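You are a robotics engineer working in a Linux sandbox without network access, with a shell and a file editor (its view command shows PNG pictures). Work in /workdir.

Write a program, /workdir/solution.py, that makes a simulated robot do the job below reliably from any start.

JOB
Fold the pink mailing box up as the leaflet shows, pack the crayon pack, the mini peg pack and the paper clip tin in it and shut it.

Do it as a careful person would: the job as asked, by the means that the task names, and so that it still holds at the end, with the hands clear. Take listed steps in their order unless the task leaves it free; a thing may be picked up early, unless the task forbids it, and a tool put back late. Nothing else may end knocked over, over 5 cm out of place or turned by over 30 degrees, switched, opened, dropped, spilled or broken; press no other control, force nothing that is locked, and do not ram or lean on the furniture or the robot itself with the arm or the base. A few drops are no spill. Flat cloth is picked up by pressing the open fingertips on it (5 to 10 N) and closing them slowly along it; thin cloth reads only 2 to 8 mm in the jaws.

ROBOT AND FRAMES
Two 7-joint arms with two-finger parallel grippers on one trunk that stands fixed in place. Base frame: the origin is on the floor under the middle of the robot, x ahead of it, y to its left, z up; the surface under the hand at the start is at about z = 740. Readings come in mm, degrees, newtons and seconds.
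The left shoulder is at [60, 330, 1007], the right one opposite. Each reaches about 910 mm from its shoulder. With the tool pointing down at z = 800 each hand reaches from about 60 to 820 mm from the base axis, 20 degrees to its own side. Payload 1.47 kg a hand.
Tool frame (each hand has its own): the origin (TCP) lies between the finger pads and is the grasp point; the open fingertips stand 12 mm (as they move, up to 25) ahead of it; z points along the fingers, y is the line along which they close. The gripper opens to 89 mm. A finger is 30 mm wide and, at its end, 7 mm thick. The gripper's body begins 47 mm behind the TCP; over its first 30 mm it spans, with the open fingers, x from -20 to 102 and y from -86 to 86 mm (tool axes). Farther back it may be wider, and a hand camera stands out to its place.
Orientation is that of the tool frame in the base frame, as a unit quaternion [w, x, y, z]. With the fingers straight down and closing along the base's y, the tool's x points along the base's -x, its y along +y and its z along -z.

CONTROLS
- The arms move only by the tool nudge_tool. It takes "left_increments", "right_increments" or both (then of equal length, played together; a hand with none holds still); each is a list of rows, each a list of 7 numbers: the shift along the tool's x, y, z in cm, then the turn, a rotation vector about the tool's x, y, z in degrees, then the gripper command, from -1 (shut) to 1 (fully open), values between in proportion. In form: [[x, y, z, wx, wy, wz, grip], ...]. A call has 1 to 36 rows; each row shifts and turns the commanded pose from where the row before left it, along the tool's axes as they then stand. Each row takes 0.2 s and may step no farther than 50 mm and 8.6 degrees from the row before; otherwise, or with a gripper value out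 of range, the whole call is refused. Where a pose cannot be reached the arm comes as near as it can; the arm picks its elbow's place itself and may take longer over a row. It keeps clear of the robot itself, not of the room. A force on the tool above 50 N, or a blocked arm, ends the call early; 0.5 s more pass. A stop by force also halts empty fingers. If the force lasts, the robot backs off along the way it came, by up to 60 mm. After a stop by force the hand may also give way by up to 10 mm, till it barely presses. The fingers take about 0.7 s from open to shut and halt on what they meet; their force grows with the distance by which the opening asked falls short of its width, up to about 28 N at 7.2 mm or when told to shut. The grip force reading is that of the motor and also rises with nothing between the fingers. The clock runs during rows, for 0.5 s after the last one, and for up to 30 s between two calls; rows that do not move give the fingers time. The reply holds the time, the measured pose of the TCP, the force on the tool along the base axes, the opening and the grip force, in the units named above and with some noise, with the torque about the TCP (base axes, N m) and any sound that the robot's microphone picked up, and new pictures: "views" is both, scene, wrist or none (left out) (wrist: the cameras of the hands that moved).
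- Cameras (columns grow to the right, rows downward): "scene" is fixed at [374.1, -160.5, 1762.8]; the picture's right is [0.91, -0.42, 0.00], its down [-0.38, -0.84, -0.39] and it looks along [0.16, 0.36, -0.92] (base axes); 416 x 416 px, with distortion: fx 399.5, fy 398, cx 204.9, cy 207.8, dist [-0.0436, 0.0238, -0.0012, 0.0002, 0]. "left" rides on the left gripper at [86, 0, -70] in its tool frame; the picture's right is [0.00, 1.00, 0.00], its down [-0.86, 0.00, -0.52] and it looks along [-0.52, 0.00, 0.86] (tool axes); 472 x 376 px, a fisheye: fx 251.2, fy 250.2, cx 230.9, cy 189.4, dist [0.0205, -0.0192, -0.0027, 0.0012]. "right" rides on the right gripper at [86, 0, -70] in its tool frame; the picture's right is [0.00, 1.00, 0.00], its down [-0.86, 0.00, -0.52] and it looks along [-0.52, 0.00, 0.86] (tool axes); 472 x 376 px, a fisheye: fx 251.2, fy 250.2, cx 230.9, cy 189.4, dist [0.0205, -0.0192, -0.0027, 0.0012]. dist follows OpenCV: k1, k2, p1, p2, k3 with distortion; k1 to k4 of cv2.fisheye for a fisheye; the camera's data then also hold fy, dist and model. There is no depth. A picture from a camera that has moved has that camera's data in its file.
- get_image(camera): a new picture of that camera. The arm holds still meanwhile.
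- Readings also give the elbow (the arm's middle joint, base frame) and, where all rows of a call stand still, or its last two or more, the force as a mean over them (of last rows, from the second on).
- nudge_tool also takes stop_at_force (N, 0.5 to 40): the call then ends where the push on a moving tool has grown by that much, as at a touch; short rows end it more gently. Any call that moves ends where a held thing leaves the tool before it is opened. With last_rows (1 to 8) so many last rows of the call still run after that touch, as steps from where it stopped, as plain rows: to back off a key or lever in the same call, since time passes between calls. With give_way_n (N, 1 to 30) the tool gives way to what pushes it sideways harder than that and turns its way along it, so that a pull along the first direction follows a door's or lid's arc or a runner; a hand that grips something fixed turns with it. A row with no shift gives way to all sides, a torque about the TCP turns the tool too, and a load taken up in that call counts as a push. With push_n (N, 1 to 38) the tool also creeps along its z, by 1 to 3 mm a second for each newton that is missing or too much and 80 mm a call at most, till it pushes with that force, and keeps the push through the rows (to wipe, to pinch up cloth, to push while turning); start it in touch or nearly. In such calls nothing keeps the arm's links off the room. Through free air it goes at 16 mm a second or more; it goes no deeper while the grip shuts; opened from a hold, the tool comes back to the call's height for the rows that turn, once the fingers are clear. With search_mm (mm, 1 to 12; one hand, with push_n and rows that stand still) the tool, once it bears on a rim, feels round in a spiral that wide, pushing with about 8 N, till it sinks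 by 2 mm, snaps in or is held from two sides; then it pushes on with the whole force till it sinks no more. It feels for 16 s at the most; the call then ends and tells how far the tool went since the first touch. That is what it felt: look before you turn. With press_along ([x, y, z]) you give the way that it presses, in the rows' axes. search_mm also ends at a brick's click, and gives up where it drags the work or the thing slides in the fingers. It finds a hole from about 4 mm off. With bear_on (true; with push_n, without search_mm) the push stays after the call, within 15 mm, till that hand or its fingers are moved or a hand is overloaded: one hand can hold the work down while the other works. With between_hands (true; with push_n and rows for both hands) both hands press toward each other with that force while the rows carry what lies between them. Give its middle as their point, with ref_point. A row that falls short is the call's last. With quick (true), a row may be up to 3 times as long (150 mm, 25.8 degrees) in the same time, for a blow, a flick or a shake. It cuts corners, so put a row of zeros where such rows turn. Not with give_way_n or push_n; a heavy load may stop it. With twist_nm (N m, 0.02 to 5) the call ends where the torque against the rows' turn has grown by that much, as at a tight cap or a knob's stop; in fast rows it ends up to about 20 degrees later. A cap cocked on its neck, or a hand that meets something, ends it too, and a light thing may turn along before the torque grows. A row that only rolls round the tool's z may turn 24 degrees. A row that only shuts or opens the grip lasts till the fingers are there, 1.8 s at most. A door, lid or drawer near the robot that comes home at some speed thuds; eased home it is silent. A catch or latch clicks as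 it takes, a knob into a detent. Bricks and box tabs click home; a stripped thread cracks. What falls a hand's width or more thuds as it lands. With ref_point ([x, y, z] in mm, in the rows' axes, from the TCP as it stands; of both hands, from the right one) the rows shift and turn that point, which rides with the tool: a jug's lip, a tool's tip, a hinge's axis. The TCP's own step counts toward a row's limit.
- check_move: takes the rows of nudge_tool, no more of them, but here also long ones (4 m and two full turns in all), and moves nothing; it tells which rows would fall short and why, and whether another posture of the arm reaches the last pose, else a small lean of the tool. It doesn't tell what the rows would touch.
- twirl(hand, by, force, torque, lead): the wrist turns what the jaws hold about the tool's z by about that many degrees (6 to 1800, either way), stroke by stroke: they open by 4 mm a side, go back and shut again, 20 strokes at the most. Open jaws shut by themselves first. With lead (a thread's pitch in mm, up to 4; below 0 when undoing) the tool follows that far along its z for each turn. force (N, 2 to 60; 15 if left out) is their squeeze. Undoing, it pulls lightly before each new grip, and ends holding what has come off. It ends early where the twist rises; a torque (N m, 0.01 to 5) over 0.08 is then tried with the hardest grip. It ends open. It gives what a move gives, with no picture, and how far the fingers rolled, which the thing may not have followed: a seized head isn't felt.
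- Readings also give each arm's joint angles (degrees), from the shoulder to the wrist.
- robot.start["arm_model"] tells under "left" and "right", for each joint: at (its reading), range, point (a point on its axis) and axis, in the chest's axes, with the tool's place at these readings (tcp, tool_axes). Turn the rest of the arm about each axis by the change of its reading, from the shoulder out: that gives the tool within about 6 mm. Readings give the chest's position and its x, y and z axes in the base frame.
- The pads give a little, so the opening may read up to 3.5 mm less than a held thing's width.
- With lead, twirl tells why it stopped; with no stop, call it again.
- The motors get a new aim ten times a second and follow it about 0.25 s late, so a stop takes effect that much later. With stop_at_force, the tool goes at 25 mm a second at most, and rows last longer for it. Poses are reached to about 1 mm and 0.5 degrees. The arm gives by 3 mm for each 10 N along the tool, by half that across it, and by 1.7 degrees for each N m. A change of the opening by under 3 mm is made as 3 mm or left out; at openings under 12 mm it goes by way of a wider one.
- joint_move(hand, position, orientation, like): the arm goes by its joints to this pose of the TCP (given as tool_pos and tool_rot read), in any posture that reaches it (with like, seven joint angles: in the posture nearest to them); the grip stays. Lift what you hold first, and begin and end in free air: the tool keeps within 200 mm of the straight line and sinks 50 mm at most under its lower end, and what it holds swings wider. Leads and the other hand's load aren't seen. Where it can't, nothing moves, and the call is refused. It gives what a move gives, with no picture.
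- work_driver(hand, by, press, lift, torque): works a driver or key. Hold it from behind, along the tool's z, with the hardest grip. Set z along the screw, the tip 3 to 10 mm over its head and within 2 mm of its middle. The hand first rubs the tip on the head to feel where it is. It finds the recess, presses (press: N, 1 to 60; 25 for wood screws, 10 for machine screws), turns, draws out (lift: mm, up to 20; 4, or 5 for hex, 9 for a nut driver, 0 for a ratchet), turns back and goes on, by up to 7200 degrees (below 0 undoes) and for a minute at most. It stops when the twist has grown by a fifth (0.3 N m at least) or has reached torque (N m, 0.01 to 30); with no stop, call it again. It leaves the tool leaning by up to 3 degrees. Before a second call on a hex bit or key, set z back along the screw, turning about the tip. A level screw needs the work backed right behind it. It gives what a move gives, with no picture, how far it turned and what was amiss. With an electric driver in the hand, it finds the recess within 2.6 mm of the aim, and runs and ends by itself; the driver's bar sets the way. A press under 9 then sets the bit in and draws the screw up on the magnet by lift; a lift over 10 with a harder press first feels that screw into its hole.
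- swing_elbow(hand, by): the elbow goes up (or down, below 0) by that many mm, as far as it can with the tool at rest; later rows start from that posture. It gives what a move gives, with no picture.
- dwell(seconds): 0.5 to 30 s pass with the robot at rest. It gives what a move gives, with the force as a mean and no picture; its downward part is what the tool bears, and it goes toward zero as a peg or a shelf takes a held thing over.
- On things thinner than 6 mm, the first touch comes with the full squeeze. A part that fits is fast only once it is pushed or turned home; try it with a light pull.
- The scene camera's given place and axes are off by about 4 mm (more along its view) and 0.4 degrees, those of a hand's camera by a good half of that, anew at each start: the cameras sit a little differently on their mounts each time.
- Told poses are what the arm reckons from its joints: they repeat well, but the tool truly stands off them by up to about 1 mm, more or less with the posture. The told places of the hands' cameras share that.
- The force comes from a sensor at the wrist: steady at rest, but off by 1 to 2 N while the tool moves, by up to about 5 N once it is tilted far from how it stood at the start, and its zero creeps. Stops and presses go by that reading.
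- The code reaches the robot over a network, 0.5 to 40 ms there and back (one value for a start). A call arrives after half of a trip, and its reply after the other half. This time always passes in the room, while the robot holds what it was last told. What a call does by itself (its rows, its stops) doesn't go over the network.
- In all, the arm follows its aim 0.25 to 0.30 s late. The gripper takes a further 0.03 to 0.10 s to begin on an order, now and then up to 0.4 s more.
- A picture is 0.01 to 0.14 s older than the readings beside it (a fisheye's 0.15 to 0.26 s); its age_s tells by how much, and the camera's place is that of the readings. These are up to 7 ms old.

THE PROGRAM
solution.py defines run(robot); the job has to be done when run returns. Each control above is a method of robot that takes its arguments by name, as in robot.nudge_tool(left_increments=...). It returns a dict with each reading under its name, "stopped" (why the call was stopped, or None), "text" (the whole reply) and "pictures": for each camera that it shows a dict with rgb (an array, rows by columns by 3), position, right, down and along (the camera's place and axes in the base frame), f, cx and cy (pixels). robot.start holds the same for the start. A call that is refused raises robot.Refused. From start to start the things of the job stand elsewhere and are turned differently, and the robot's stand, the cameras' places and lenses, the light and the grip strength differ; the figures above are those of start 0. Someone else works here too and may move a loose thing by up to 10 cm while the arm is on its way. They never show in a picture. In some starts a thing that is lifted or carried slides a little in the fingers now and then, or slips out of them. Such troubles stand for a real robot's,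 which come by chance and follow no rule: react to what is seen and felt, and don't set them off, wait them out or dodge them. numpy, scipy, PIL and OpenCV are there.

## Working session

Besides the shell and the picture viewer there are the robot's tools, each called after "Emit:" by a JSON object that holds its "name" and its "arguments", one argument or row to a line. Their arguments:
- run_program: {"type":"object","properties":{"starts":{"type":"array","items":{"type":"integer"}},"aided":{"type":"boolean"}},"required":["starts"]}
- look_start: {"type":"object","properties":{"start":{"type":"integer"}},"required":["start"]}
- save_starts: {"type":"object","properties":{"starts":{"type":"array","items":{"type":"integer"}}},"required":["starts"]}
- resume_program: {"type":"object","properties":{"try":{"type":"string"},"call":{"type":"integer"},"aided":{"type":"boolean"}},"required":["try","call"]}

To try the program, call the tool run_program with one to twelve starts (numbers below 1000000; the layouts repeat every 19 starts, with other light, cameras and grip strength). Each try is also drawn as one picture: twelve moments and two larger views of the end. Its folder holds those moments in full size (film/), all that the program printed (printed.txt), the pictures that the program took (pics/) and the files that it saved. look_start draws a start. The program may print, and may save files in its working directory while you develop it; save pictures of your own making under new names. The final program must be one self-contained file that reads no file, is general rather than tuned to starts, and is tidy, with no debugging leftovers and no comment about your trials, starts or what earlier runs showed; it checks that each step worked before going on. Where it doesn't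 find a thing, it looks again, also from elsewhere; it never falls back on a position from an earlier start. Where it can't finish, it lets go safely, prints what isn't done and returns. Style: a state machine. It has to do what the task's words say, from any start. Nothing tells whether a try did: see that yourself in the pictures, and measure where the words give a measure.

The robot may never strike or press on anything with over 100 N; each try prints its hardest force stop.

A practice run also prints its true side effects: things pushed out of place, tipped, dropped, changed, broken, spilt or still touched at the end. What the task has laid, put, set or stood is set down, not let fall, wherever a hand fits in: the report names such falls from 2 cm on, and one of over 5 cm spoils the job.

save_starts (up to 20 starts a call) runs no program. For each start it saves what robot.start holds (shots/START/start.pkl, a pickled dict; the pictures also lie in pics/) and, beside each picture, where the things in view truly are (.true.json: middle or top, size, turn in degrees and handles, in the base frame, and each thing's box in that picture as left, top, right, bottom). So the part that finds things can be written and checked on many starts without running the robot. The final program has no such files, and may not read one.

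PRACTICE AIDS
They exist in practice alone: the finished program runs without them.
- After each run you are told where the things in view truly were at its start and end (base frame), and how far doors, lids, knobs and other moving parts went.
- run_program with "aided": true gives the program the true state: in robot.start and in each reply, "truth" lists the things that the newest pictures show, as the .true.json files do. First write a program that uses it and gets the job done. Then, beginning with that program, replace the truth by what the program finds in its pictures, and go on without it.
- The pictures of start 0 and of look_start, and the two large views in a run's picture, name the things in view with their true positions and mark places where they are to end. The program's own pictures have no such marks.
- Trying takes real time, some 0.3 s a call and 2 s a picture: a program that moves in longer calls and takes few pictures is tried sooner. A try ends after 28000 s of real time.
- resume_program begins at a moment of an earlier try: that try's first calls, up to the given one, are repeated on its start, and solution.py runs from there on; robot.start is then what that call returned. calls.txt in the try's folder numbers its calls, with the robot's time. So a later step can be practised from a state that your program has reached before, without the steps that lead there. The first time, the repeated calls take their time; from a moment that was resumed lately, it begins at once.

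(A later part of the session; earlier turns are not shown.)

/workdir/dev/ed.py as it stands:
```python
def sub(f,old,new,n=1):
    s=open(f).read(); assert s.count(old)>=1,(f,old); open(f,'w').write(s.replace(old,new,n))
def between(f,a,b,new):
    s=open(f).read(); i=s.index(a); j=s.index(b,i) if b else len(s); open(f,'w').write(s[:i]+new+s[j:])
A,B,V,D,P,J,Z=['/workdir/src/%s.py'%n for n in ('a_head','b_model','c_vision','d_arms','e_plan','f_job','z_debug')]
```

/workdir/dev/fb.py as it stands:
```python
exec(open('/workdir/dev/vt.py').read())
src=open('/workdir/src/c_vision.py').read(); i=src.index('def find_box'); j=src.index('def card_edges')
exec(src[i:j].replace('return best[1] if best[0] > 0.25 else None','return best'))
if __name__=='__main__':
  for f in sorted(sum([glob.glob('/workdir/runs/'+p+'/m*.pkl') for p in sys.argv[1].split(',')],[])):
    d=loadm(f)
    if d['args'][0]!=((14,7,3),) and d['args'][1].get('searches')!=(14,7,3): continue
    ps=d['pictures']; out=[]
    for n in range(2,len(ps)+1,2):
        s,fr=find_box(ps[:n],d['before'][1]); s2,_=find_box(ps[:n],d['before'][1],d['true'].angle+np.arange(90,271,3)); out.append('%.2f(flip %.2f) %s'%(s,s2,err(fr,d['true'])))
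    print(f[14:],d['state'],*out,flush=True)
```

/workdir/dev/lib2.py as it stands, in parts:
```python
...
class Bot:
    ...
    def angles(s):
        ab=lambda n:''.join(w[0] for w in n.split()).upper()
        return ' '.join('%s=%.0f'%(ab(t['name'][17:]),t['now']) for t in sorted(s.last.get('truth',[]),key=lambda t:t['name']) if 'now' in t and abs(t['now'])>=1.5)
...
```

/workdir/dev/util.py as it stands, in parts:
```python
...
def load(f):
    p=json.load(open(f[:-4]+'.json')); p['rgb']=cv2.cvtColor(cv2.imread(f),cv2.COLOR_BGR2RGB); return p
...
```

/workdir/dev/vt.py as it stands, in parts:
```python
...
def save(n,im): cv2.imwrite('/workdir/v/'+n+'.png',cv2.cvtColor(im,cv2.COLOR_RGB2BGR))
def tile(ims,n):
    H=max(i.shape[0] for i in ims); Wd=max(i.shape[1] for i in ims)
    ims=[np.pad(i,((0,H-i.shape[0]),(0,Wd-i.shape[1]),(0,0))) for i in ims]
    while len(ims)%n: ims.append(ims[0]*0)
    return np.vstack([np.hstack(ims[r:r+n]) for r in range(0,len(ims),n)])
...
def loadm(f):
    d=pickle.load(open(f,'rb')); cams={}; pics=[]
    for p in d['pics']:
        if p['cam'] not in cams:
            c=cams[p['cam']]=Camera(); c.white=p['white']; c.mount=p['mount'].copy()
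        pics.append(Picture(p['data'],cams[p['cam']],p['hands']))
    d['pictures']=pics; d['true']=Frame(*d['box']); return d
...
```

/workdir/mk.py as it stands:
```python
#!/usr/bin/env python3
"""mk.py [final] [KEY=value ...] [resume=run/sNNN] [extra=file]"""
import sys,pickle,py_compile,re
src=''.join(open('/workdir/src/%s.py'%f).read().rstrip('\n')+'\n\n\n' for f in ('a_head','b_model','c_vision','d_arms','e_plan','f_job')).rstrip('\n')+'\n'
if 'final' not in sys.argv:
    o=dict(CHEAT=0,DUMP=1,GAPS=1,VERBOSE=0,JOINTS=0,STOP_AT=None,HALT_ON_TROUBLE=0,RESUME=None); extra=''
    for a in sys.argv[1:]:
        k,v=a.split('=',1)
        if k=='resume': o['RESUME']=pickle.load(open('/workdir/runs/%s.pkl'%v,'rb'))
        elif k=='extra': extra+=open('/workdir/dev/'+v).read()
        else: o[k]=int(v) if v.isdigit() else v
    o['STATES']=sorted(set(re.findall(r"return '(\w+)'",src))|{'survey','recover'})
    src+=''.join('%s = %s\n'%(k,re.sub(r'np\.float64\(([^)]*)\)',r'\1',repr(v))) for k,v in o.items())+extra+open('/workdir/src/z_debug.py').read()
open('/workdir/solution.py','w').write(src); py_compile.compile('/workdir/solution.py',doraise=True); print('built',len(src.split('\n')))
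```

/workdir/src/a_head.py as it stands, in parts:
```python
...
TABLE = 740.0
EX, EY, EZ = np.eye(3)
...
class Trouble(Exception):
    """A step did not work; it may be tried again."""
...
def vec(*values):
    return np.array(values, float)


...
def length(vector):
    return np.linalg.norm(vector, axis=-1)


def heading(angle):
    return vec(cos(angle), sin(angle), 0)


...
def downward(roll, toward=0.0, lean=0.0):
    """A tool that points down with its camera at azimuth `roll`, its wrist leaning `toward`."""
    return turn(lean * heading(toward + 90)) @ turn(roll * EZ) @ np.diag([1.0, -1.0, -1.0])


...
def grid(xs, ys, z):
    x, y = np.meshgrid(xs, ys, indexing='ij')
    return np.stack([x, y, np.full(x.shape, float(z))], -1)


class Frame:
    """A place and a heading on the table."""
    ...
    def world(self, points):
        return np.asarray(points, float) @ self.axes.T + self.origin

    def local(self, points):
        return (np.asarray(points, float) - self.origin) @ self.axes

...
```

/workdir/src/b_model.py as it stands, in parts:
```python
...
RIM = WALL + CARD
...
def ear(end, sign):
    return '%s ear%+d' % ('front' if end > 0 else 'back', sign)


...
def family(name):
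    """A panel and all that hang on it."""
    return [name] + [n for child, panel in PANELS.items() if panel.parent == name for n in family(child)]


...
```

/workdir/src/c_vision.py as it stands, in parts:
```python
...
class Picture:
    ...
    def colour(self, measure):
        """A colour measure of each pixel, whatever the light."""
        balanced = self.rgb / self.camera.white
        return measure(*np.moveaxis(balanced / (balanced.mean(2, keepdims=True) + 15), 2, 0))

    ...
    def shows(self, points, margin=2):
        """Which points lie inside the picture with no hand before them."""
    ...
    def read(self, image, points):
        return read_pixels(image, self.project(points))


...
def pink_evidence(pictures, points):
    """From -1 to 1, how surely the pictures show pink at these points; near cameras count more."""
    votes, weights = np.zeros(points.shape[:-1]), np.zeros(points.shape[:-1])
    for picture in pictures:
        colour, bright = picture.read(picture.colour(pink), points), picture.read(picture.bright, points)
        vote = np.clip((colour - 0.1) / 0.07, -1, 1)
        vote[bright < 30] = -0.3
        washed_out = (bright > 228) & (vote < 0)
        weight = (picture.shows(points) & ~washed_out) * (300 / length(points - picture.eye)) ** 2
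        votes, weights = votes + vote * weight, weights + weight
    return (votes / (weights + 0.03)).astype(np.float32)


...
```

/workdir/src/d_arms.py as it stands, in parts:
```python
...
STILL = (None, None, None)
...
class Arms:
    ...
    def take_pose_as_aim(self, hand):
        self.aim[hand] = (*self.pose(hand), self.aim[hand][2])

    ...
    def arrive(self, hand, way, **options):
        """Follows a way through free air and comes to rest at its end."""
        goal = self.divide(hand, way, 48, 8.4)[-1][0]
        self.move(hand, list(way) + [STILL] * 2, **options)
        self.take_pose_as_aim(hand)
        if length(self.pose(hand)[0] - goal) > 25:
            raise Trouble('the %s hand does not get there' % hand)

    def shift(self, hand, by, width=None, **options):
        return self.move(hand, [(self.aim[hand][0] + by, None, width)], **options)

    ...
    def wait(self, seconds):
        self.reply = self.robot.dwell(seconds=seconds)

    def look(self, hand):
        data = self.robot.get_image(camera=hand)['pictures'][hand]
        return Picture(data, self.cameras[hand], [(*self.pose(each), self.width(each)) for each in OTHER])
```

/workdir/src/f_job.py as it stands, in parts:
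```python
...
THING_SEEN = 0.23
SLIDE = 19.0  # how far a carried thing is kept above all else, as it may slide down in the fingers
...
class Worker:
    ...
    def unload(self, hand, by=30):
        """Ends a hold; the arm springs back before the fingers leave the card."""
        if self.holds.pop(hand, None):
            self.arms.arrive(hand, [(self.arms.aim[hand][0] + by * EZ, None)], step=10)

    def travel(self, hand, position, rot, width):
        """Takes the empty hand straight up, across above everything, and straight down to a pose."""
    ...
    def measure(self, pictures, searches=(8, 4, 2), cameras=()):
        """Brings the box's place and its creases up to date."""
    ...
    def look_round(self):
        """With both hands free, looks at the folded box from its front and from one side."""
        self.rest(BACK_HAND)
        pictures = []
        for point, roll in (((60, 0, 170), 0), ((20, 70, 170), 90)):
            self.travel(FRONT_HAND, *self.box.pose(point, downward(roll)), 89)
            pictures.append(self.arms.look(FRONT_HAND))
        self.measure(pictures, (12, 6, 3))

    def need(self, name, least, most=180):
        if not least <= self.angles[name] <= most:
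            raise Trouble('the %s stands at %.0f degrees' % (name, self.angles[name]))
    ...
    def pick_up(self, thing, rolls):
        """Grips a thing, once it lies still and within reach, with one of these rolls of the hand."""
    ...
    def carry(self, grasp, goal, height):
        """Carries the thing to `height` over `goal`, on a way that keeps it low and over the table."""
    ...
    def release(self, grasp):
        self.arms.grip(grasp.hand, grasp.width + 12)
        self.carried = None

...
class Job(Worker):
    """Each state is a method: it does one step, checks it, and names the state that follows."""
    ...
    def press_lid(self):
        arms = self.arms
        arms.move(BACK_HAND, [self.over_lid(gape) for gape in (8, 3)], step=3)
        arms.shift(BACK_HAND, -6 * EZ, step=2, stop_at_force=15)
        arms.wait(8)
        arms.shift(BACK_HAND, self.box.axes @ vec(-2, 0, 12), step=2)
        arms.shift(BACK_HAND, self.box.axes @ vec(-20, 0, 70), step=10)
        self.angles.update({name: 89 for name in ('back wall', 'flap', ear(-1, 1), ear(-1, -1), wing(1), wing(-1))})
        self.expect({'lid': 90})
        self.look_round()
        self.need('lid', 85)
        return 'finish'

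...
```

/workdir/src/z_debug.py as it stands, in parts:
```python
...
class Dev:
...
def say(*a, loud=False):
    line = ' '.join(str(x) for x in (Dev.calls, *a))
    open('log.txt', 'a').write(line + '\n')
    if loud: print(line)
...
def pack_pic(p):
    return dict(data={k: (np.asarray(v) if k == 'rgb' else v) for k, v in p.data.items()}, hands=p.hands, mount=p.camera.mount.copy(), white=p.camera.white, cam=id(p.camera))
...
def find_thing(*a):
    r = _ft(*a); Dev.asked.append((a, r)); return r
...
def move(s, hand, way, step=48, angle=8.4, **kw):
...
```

```bash
cd /workdir && python3 - <<'EOF'
exec(open('dev/ed.py').read())
between(V,"        colour, bright = picture.read(picture.colour(pink), points)","        votes, weights = votes +",'''        glare = picture.rgb[..., 0] > 230
        image = np.where(glare, (picture.card - 0.015) / 0.03, (picture.colour(pink) - 0.1) / 0.07)
        vote = picture.read(np.where(picture.bright < 30, -0.3, image.clip(-1, 1)), points)
        weight = picture.shows(points) * (300 / length(points - picture.eye)) ** 2
''')
sub(J,"""            self.arms.arrive(hand, [(self.arms.aim[hand][0] + by * EZ, None)], step=10)
""","""            self.arms.move(hand, [(self.arms.aim[hand][0] + by * EZ, None), STILL, STILL], step=10)
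            self.arms.take_pose_as_aim(hand)
""")
sub(J,"""        self.measure(pictures, (12, 6, 3))

    def need(""","""        self.measure(pictures, (12, 6, 3))
        return pictures

    def need(""")
between(J,"        self.angles.update({name: 89 for name in","        return 'finish'",'''        self.angles.update(dict.fromkeys(family('back wall') + [ear(-1, 1), ear(-1, -1)], 90))
        side_view = self.look_round()[-1]
        above_rim = self.box.world(grid(np.arange(-55, 51, 5), [-78], RIM + 13))
        if (pink_evidence([side_view], above_rim) > 0.3).mean() > 0.15:
            raise Trouble('the lid stays ajar')
''')
EOF
python3 dev/fb.py '064_start8,064_start3,064_start0,053_start17,053_start7' | cut -c1-150; python3 - <<'EOF'
exec(open('/workdir/dev/vt.py').read())
for f in sorted(glob.glob('/workdir/runs/064*/m*.pkl')):
    d=pickle.load(open(f,'rb'))
    if d['state'] in('press_lid','lower_lid') and len(d['pics'])==2 and d['pics'][0]['cam']==d['pics'][1]['cam']:
        d=loadm(f); e=pink_evidence(d['pictures'][-1:],d['true'].world(grid(np.arange(-55,51,5),[-78],RIM+13)))
        print(f[14:],d['state'],d['angles']['lid'],'%.2f %.2f'%((e>0.3).mean(),e.max()),end=' | ')
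EOF
```

```text
053_start17/m01.pkl survey 0.79(flip 0.74) [-1.5  2.8 -1.1] 0.90(flip 0.81) [3.4 5.4 1.9]
053_start17/m07.pkl drag_blank 0.83(flip 0.73) [-3.8  0.7  0.4]
053_start7/m01.pkl survey 0.46(flip 0.38) [ 2.5 -0.   0.9] 0.64(flip 0.53) [ 2.5 -0.   0.9]
053_start7/m07.pkl drag_blank 0.80(flip 0.66) [0.2 2.7 0.2]
064_start0/m01.pkl survey 0.80(flip 0.70) [-0.7  5.3 -0.2] 0.86(flip 0.76) [-0.7  5.3 -0.2]
064_start0/m07.pkl drag_blank 0.83(flip 0.70) [0.4 1.  0.3]
064_start0/m32.pkl recover 0.27(flip 0.25) [ 0.7 -2.3  1. ]
064_start0/m37.pkl recover 0.26(flip 0.22) [0.3 2.2 0.9]
064_start0/m42.pkl recover 0.28(flip 0.27) [  -0.1    1.8 -179.3]
064_start0/m47.pkl recover 0.30(flip 0.29) [  -0.4    1.7 -179. ]
064_start3/m01.pkl survey 0.72(flip 0.65) [ 0.1 -4.5  1. ] 0.87(flip 0.78) [0.3 0.5 1. ]
064_start3/m07.pkl drag_blank 0.68(flip 0.59) [-4.7 -0.1 -0. ]
064_start8/m01.pkl survey 0.38(flip 0.32) [ 7.6 -0.1 -0.3] 0.76(flip 0.67) [ 3.   1.9 -0.3]
064_start8/m07.pkl recover 0.66(flip 0.58) [-0.4  1.3  0.4] 0.81(flip 0.74) [-0.4 -3.7  0.4]
064_start8/m28.pkl recover 0.70(flip 0.55) [ 2.2 -0.4 -0.6]
064_start8/m29.pkl recover 0.62(flip 0.51) [-2.8 -0.3 -0.6]
064_start8/m30.pkl recover 0.69(flip 0.54) [-2.8 -0.3 -0.6]
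064_start8/m31.pkl recover 0.62(flip 0.52) [-2.8 -0.3 -0.6]
064_start0/m28.pkl lower_lid 0.1 0.00 -0.61 | 064_start0/m31.pkl press_lid 92.8 0.00 -0.95 | 064_start0/m33.pkl lower_lid 92.8 0.00 -0.90 | 064_start0/m36.pkl press_lid 94.4 0.00 -0.97 | 064_start0/m38.pkl lower_lid 94.4 0.00 -0.40 | 064_start0/m41.pkl press_lid 94.4 0.00 -0.87 | 064_start0/m43.pkl lower_lid 94.4 0.00 -0.23 | 064_start0/m46.pkl press_lid 94.6 0.00 -0.56 | 064_start0/m48.pkl lower_lid 94.6 0.00 -0.31 | 064_start0/m51.pkl press_lid 94.5 0.00 -0.41 | 064_start10/m28.pkl lower_lid 0.1 0.00 0.23 | 064_start10/m31.pkl press_lid 94.2 0.00 0.01 | 064_start10/m33.pkl lower_lid 94.2 0.00 -0.93 | 064_start10/m36.pkl press_lid 94.5 0.00 -0.45 | 064_start10/m38.pkl lower_lid 94.5 0.00 -0.96 | 064_start10/m41.pkl press_lid 94.5 0.05 0.40 | 064_start10/m43.pkl lower_lid 94.5 0.00 -0.58 | 064_start10/m46.pkl press_lid 94.6 0.00 0.21 | 064_start10/m48.pkl lower_lid 94.6 0.00 0.05 | 064_start10/m51.pkl press_lid 94.6 0.00 0.20 | 064_start3/m28.pkl lower_lid 0.1 0.00 -0.40 | 064_start3/m31.pkl press_lid 93.3 0.00 -0.48 | 
```

```bash
cd /workdir && python3 - <<'EOF'
exec(open('dev/ed.py').read())
between(J,"        side_view = self.look_round()[-1]","        return 'finish'",'''        from_front, from_side = self.look_round()
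        above_rim = self.box.world(grid(np.arange(-55, 51, 5), [-78], RIM + 13))
        if (pink_evidence([from_side], above_rim) > 0.6).mean() > 0.15:
            raise Trouble('the lid stays ajar')
        if find_thing(from_front, self.things[0], self.box.origin, 30)[1] > THING_SEEN:
            raise Trouble('the lid has sprung open')
''')
EOF
cat > dev/x8.py <<'EOF'
def pack(self):
    for k, (a, b) in DROPS:
        thing = self.things[k]; t = Dev.truth[thing.name]; thing.frame = Frame(*t['centre'][:2], t['yaw'])
        grasp = self.pick_up(thing, range(0, 360, 30) if thing.round else (0, 180) if thing.size[0] > 70 else (90, 270))
        roll = 0 if grasp.roll % 180 == 0 and not thing.round else 90
        goal = Frame(*self.box.world((a, b, 0))[:2], self.box.angle + roll - grasp.roll)
        self.carry(grasp, goal, RIM + SLIDE); self.release(grasp); self.arms.wait(1)
        self.arms.shift(grasp.hand, 30 * EZ, 89); self.arms.look(grasp.hand); t = Dev.truth[thing.name]
        say('drop', thing.name, a, b, self.box.local(vec(*t['centre'])), t['tilt'], t['yaw'], loud=True)
        pics = []
        for z, roll in ((110, 90), (110, 0)):
            c = vec(*t['centre'][:2], TABLE + z) - 70 * heading(self.box.angle + roll)
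            self.travel(grasp.hand, c, downward(self.box.angle + roll), 89); pics.append(pack_pic(self.arms.look(grasp.hand)))
        pickle.dump(dict(pics=pics, thing=thing.name, truth=t, box=(*self.box.origin[:2], self.box.angle), angles=self.angles), open('d%03d.pkl' % Dev.calls, 'wb'))
    raise Halt
Job.pack = pack
DROPS = [(2, (-20, 99)), (1, (0, 76)), (0, (0, -95))]
EOF
./mk.py resume=064_start8/s345 extra=x8.py HALT_ON_TROUBLE=1
```

```text
built 1827
```

Emit:
{"name": "resume_program", "arguments": {
  "try": "064_start8",
  "call": 345,
  "aided": true
}}

```text
start 8: the program ran to its end; ended at 735 s after 20 calls; force stops 0; side effects: parcel clips was dropped, not set down; paper clip tin was let fall 7 cm into its place; picture: runs/065_start8/film.png
truly, at the start (base frame, mm): pink mailing box middle [583.0, -61.0, 741.0], turned 114.0 degrees; crayon pack middle [815.0, -297.0, 748.0], turned 144.0 degrees; pink mailing box inside top [582.0, -61.0, 743.0], turned 114.0 degrees; mini peg pack middle [651.0, 208.0, 748.0], turned -75.0 degrees; paper clip tin middle [710.0, -253.0, 748.0], turned 119.0 degrees; pink mailing box right back ear middle [453.0, 4.0, 741.0], turned to 0.0 degrees (shut 90.0, open 0.0); pink mailing box right side middle [537.0, 43.0, 741.0], turned to -0.0 degrees (shut 90.0, open 0.0); pink mailing box right front ear middle [621.0, 81.0, 741.0], turned to -0.0 degrees (shut 90.0, open 0.0); pink mailing box right lid wing middle [374.0, -44.0, 741.0], turned to 0.0 degrees (shut 90.0, open 0.0); pink mailing box back wall middle [498.0, -99.0, 741.0], turned to -0.0 degrees (shut 90.0, open 0.0); pink mailing box lid middle [418.0, -135.0, 741.0], turned to -0.0 degrees (shut 90.0, open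 0.0); pink mailing box front wall middle [668.0, -22.0, 741.0], turned to -0.0 degrees (shut 90.0, open 0.0); pink mailing box wall top middle [696.0, -10.0, 741.0], turned to -0.0 degrees (shut 90.0, open 0.0); pink mailing box inner wall middle [723.0, 2.0, 741.0], turned to -0.0 degrees (shut 90.0, open 0.0); pink mailing box lid flap middle [342.0, -169.0, 741.0], turned to 0.0 degrees (shut 90.0, open 0.0)
truly, at the end (base frame, mm): pink mailing box middle [510.0, -43.0, 741.0], turned 1.0 degrees; crayon pack middle [815.0, -297.0, 748.0], turned 144.0 degrees; mini peg pack middle [748.0, 163.0, 748.0], turned -69.0 degrees; paper clip tin middle [674.0, -20.0, 748.0], turned -179.0 degrees; pink mailing box right lid wing middle [589.0, 109.0, 825.0], turned to 94.7 degrees (shut 90.0, open 0.0); pink mailing box lid flap middle [508.0, 171.0, 865.0], turned to 46.1 degrees (shut 90.0, open 0.0); pink mailing box lid middle [508.0, 117.0, 808.0], turned to 0.3 degrees (shut 90.0, open 0.0); pink mailing box right back ear middle [567.0, 21.0, 769.0], turned to 88.9 degrees (shut 90.0, open 0.0); box leaflet middle [964.0, 173.0, 873.0], turned -83.0 degrees; pink mailing box back wall middle [509.0, 45.0, 757.0], turned to 35.0 degrees (shut 90.0, open 0.0); pink mailing box wall top middle [511.0, -107.0, 795.0], turned to 78.7 degrees (shut 90.0, open 0.0); pink mailing box right side middle [597.0, -42.0, 768.0], turned to 88.7 degrees (shut 90.0, open 0.0); pink mailing box left lid wing middle [427.0, 107.0, 825.0], turned to 91.8 degrees (shut 90.0, open 0.0); pink mailing box front wall middle [511.0, -110.0, 768.0], turned to 89.6 degrees (shut 90.0, open 0.0); pink mailing box inner wall middle [511.0, -103.0, 770.0], turned to 100.4 degrees (shut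 90.0, open 0.0); pink mailing box left back ear middle [453.0, 20.0, 768.0], turned to 89.8 degrees (shut 90.0, open 0.0)
truly, parts that move: pink mailing box right back ear turns from 90 (shut) to 0 (open) degrees: 0 at the start, -6.8 to 157.4 on the way, 88.9 at the end; pink mailing box right side turns from 90 (shut) to 0 (open) degrees: -0 at the start, -0 to 137.9 on the way, 88.7 at the end; pink mailing box right front ear turns from 90 (shut) to 0 (open) degrees: -0 at the start, -6.8 to 148.8 on the way, 89.6 at the end; pink mailing box right lid wing turns from 90 (shut) to 0 (open) degrees: 0 at the start, 0 to 161 on the way, 94.7 at the end; pink mailing box back wall turns from 90 (shut) to 0 (open) degrees: -0 at the start, -1.4 to 35.3 on the way, 35 at the end; pink mailing box lid turns from 90 (shut) to 0 (open) degrees: -0 at the start, -0.4 to 9.7 on the way, 0.3 at the end; pink mailing box front wall turns from 90 (shut) to 0 (open) degrees: -0 at the start, -0.1 to 90.7 on the way, 89.6 at the end; pink mailing box wall top turns from 90 (shut) to 0 (open) degrees: -0 at the start, -0 to 80.6 on the way, 78.7 at the end
355 drop paper clip tin -20 99 [-20.2 164.    8. ] 180 -179.0
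365 END pack t=735 S+=89 S-=91 FE+=90 FE-=90 BE+=89 BE-=90 W+=95 W-=92 F=46 BW=35 FW=90 WT=79 IW=100
```

```bash
cd /workdir; tail -4 runs/065_start8/log.txt | cut -c1-150; python3 - <<'EOF'
exec(open('/workdir/dev/vt.py').read())
ims=[]
for f in sorted(glob.glob('/workdir/runs/065*/d*.pkl')):
    ims+=[np.asarray(p['data']['rgb']) for p in pickle.load(open(f,'rb'))['pics']]
save('a',tile(ims,2))
EOF
```

```text
355 drop paper clip tin -20 99 [-20.2 164.    8. ] 180 -179.0
362   look mini p miss 2 score 0.51 err [ 1. -1.] -1 in box [-279.8  193.2    8. ] tilt 0
365 TROUBLE pack the mini peg pack is not in the fingers
365 END pack t=735 S+=89 S-=91 FE+=90 FE-=90 BE+=89 BE-=90 W+=95 W-=92 F=46 BW=35 FW=90 WT=79 IW=100
```

View /workdir/v/a.png

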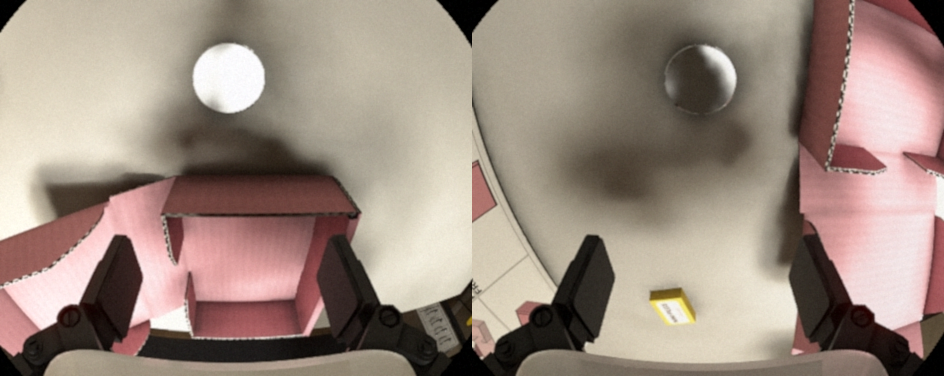

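```bash
cd /workdir && wc -l src/*.py && cat src/a_head.py src/b_model.py
```

```text
  113 src/a_head.py
  197 src/b_model.py
  295 src/c_vision.py
  120 src/d_arms.py
  189 src/e_plan.py
  733 src/f_job.py
  151 src/z_debug.py
 1798 total
"""Fold the pink mailing box as its leaflet shows, pack three things in it and shut it.

Lengths are in mm, angles in degrees, forces in newtons. In the box's own frame the origin lies on
the table under the middle of the bottom, x points to the front wall, y across the box and z up.
The box is first dragged to a work place where its front points to the robot's right, so that the
right hand works at the front and the left hand at the lid. One hand always holds the card down
while the other one folds; creases are bent past their aim, because the card springs back.
"""
from collections import Counter
from contextlib import suppress
from itertools import product

import cv2
import numpy as np
from scipy.optimize import least_squares
from scipy.spatial.transform import Rotation

TABLE = 740.0
EX, EY, EZ = np.eye(3)
OTHER = {'left': 'right', 'right': 'left'}
SIDE = {'left': 1, 'right': -1}
SHOULDER = {hand: np.array([60.0, 330 * sign, 1007]) for hand, sign in SIDE.items()}
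WRIST = 247.0
PLATFORM_EDGE, ROOM_WIDTH = 180.0, 520.0
FRONT_HAND, BACK_HAND = 'right', 'left'
WORK_ANGLE = -90.0


class Trouble(Exception):
    """A step did not work; it may be tried again."""


# ------------------------------------------------------------------------------------- geometry

def vec(*values):
    return np.array(values, float)


def sin(angle):
    return np.sin(np.radians(angle))


def cos(angle):
    return np.cos(np.radians(angle))


def wrap(angle, period=360):
    return (angle + period / 2) % period - period / 2


def length(vector):
    return np.linalg.norm(vector, axis=-1)


def heading(angle):
    return vec(cos(angle), sin(angle), 0)


def azimuth(vector):
    return float(np.degrees(np.arctan2(vector[1], vector[0])))


def turn(rotation_vector):
    return Rotation.from_rotvec(np.radians(rotation_vector)).as_matrix()


def turn_between(first, second):
    """The rotation vector from one orientation to another, in the axes of the first."""
    return np.degrees(Rotation.from_matrix(first.T @ second).as_rotvec())


def downward(roll, toward=0.0, lean=0.0):
    """A tool that points down with its camera at azimuth `roll`, its wrist leaning `toward`."""
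    return turn(lean * heading(toward + 90)) @ turn(roll * EZ) @ np.diag([1.0, -1.0, -1.0])


def lean_and_roll(rot):
    """Splits a downward tool's orientation into a lean (rotation vector) and a roll."""
    axis = np.cross(EZ, -rot[:, 2])
    lean = axis / (length(axis) + 1e-12) * np.degrees(np.arctan2(length(axis), -rot[2, 2]))
    return lean, azimuth(turn(-lean) @ rot[:, 0])


def steps(first, last, size):
    """Even steps of at most `size` from `first` (left out) to `last`."""
    return np.linspace(first, last, int(np.ceil(abs(last - first) / size - 1e-9)) + 1)[1:]


def grid(xs, ys, z):
    x, y = np.meshgrid(xs, ys, indexing='ij')
    return np.stack([x, y, np.full(x.shape, float(z))], -1)


class Frame:
    """A place and a heading on the table."""

    def __init__(self, x, y, angle):
        self.origin, self.angle, self.axes = vec(x, y, TABLE), float(angle), turn(angle * EZ)

    def world(self, points):
        return np.asarray(points, float) @ self.axes.T + self.origin

    def local(self, points):
        return (np.asarray(points, float) - self.origin) @ self.axes

    def moved(self, x, y, angle=0.0):
        return Frame(self.origin[0] + x, self.origin[1] + y, self.angle + angle)

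    def pose(self, point, rot, spot=(0, 0, 0)):
        """The tool pose that puts `spot` (tool axes) at `point`, both `point` and `rot` local."""
        return self.world(vec(*point) - rot @ vec(*spot)), self.axes @ rot


# --------------------------------------------------------------------------------------- models

CARD = 3.0
HALF_DEPTH, HALF_WIDTH = 66.5, 86.5
WALL, LID, FLAP, WING = 53.5, 122.0, 45.0, 44.6
EAR_HINGE, WING_HINGE = 63.5, 81.4
RIM = WALL + CARD
LID_HINGE = vec(-HALF_DEPTH, 0, WALL + CARD / 2)
SIDE_BEND, EAR_BEND, PINCH_HEIGHT = 142.0, {1: 150.0, -1: 160.0}, 20.0
SPRING = 0.58


class Panel:
    """One panel of the blank: its outline as it lies flat, and the crease that joins its parent."""

    def __init__(self, parent, hinge, out, outline):
        self.parent, self.hinge, self.out = parent, vec(*hinge, CARD / 2), vec(*out, 0)
        self.outline = np.array([(x, y, CARD / 2) for x, y in outline])
        self.reach = float(np.max((self.outline - self.hinge) @ self.out))
        self.low, self.high = self.outline.min(0) - CARD / 2 * EZ, self.outline.max(0) + CARD / 2 * EZ
        points, normals = [], []
        for start, end in zip(self.outline, np.roll(self.outline, -1, 0)):
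            count = int(round(length(end - start) / 7))
            normal = np.cross(end - start, EZ) / length(end - start)
            normal *= np.sign(normal @ (start - self.outline.mean(0)))
            points += [start + (end - start) * (i + 0.5) / count for i in range(count)]
            normals += [normal] * count
        self.points, self.normals = np.array(points), np.array(normals)
        face = grid(*[np.linspace(a, b, int((b - a) / 5) + 2) for a, b in zip(self.low[:2], self.high[:2])], CARD / 2)
        face = face.reshape(-1, 3)
        self.face = face[(((face[:, None] - self.points) * self.normals).sum(2) < 0.5).all(1)]
        self.cut = ~self.on_crease(self.points) if parent else np.zeros(len(points), bool)

    def on_crease(self, points):
        return np.abs((points - self.hinge) @ self.out) < 0.6

    def ray(self, angle):
        """The direction from the crease to the free edge, at this fold angle."""
        return self.out * cos(angle) + EZ * sin(angle)


def side(sign):
    return 'side%+d' % sign


def ear(end, sign):
    return '%s ear%+d' % ('front' if end > 0 else 'back', sign)


def wing(sign):
    return 'wing%+d' % sign


def make_panels():
    def strip(parent, start, end, width, end_width):
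        outline = [(start, width), (end, end_width), (end, -end_width), (start, -width)]
        return Panel(parent, (start, 0), (np.sign(end - start), 0), outline)

    panels = {'bottom': strip(None, -HALF_DEPTH, HALF_DEPTH, HALF_WIDTH, HALF_WIDTH),
              'front wall': strip('bottom', HALF_DEPTH, 120, 86.5, 86.5),
              'wall top': strip('front wall', 120, 126.5, 84, 84),
              'inner wall': strip('wall top', 126.5, 178, 83, 80),
              'back wall': strip('bottom', -HALF_DEPTH, -120, 86.5, 86.5),
              'lid': strip('back wall', -120, -242, WING_HINGE, WING_HINGE),
              'flap': strip('lid', -242, -242 - FLAP, 80, 70)}
    side_shape = [(-EAR_HINGE, HALF_WIDTH), (-EAR_HINGE, 138), (EAR_HINGE, 138), (EAR_HINGE, HALF_WIDTH)]
    ear_shape = [(EAR_HINGE, 89.5), (EAR_HINGE, 136.5), (105, 136.5), (122, 127), (122, 89.5)]
    wing_shape = [(-124, WING_HINGE), (-127, 92), (-133, 101), (-145, 112), (-160, 120), (-175, 126),
                  (-220, 126), (-235, WING_HINGE)]
    for s in (1, -1):
        panels[side(s)] = Panel('bottom', (0, s * HALF_WIDTH), (0, s), [(x, s * y) for x, y in side_shape])
        panels[wing(s)] = Panel('lid', (0, s * WING_HINGE), (0, s), [(x, s * y) for x, y in wing_shape])
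        for e in (1, -1):
            panels[ear(e, s)] = Panel(side(s), (e * EAR_HINGE, 0), (e, 0), [(e * x, s * y) for x, y in ear_shape])
    for panel in panels.values():
        if panel.parent:
            panels[panel.parent].cut &= ~panel.on_crease(panels[panel.parent].points)
    return panels


PANELS = make_panels()
BLANK_MIDDLE = vec(-55, 0, 0)
BLANK_PARTS = [(vec(-54.5, 0), vec(232.5, 87)), (vec(-56.5, 0), vec(178.5, 138))]


def family(name):
    """A panel and all that hang on it."""
    return [name] + [n for child, panel in PANELS.items() if panel.parent == name for n in family(child)]


def place_panels(frame, angles):
    """For each panel, the rotation and shift that take its flat outline to where it is now."""
    places = {'bottom': (frame.axes, frame.origin)}
    for name, panel in PANELS.items():
        if panel.parent:
            rot, shift = places[panel.parent]
            if angles.get(name):
                folded = rot @ turn(angles[name] * np.cross(panel.out, EZ))
                rot, shift = folded, shift + (rot - folded) @ panel.hinge
            places[name] = rot, shift
    return places


def face_points(frame, angles):
    """Points all over the box's panels."""
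    return np.vstack([PANELS[name].face @ rot.T + shift for name, (rot, shift) in place_panels(frame, angles).items()])


def tip(width):
    """How far the fingertips stand ahead of the TCP at this opening."""
    return float(np.interp(width, [0, 11, 22, 45, 67, 89], [24.4, 25, 25.1, 23.4, 19.5, 12.2]))


def hand_blocks(width):
    """The hand's outline as blocks in tool axes: (lower corner, upper corner) each."""
    half, end, knuckle = width / 2, tip(width), np.interp(width, [0, 44, 89], [53, 71, 86])
    link = (knuckle + half + 12) / 2
    return np.array([[(-15, half, end - 55), (15, half + 11.5, end)],
                     [(-15, -half - 11.5, end - 55), (15, -half, end)],
                     [(-13, half, -45), (13, link, -28)],
                     [(-13, -link, -45), (13, -half, -28)],
                     [(-13, -knuckle, -62), (13, knuckle, -45)],
                     [(-22, -51, -100), (31, 51, -45)],
                     [(-36, -46, -155), (36, 46, -100)],
                     [(-56, -17, -118), (-30, 17, -82)],
                     [(-42, -42, -292), (42, 42, -155)],
                     [(36, -6, -125), (80, 6, -88)],
                     [(76, -17, -98), (110, 17, -66)]], float)


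def hand_corners(position, rot, width):
    """Points all over the hand, in the base frame."""
    points = [np.stack(np.meshgrid(*[np.linspace(a, b, int((b - a) / 30) + 2) for a, b in block.T]), -1)
              .reshape(-1, 3) for block in hand_blocks(width)]
    return np.vstack(points) @ rot.T + position


def hand_gap(first, second):
    """The least distance between two hands, each given as (position, orientation, opening)."""
    gaps = []
    for one, (position, rot, width) in ((first, second), (second, first)):
        points, blocks = ((hand_corners(*one) - position) @ rot)[:, None], hand_blocks(width)
        outside = np.maximum(blocks[:, 0] - points, points - blocks[:, 1])
        gaps.append((length(np.maximum(outside, 0)) + np.minimum(outside.max(2), 0)).min())
    return min(gaps)


def reach_left(hand, position, rot):
    """How much farther from its shoulder the arm could take this pose."""
    wrist = position - WRIST * rot[:, 2] - SHOULDER[hand]
    aside = length(wrist - (wrist @ rot[:, 2]) * rot[:, 2])
    return 649 - np.hypot(aside - 76, wrist @ rot[:, 2])


def blocked(eye, points, blocks):
    """Which sight lines from `eye` to `points` pass one of the blocks (rot, shift, low, high)."""
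    hit = np.zeros(len(points), bool)
    for rot, shift, low, high in blocks:
        start, way = (eye - shift) @ rot, (points - eye) @ rot + 1e-9
        near, far = (low - start) / way, (high - start) / way
        enter, leave = np.minimum(near, far).max(1), np.maximum(near, far).min(1)
        hit |= (enter < leave) & (leave > 0) & (enter < 1)
    return hit


THING_HEIGHT = 16.0


class Thing:
    """A thing to pack: the sizes of its top and its label, its colour, and its place across the box."""

    def __init__(self, name, size, label, colour, berth):
        self.name, self.size, self.label, self.colour, self.berth = name, size, label, colour, berth
        self.round = size[0] == size[1]
        self.radius = size[0] / 2 if self.round else np.hypot(*size) / 2
        self.frame, self.floor, self.packed = None, 0.0, False
        top = grid(*[np.linspace(-extent / 2, extent / 2, int(extent / 5) + 2) for extent in size], THING_HEIGHT)
        self.top = top[length(top[..., :2]) < self.radius + 1]
        half, along = vec(*label, 0) / 2, np.linspace(-0.75, 0.75, 10)
        if self.round:
            self.out = np.array([heading(angle) for angle in range(0, 360, 9)])
            self.rim = self.out * half
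        else:
            self.out = np.repeat([EX, EY, -EX, -EY], len(along), 0)
            self.rim = (self.out + np.cross(self.out, EZ) * np.tile(along, 4)[:, None]) * half


# The leaflet is a board that leans back; its pink drawings lie at (across, up the slope) on it.
LEAFLET_WIDTH, LEAFLET_SLOPE, LEAFLET_DEPTH = 420.0, 54.0, 195.0
LEAFLET_DRAWINGS = [(-100, 52), (105, 48), (-153, 142), (-52, 142), (48, 142), (153, 145),
                    (-157, 228), (-55, 235), (50, 235), (155, 235)]
LEAFLET_BOARD = np.array([(x, y, x * np.tan(np.radians(LEAFLET_SLOPE)) + 5)
                          for x in np.arange(0, LEAFLET_DEPTH, 5) for y in np.arange(-210, 211, 5)])
LEAFLET_FOOTPRINT = np.array([(0, y, 0) for y in range(-210, 211, 30)]
                             + [(x, y, 0) for x in range(30, 200, 40) for y in (-210, 210)], float)
```

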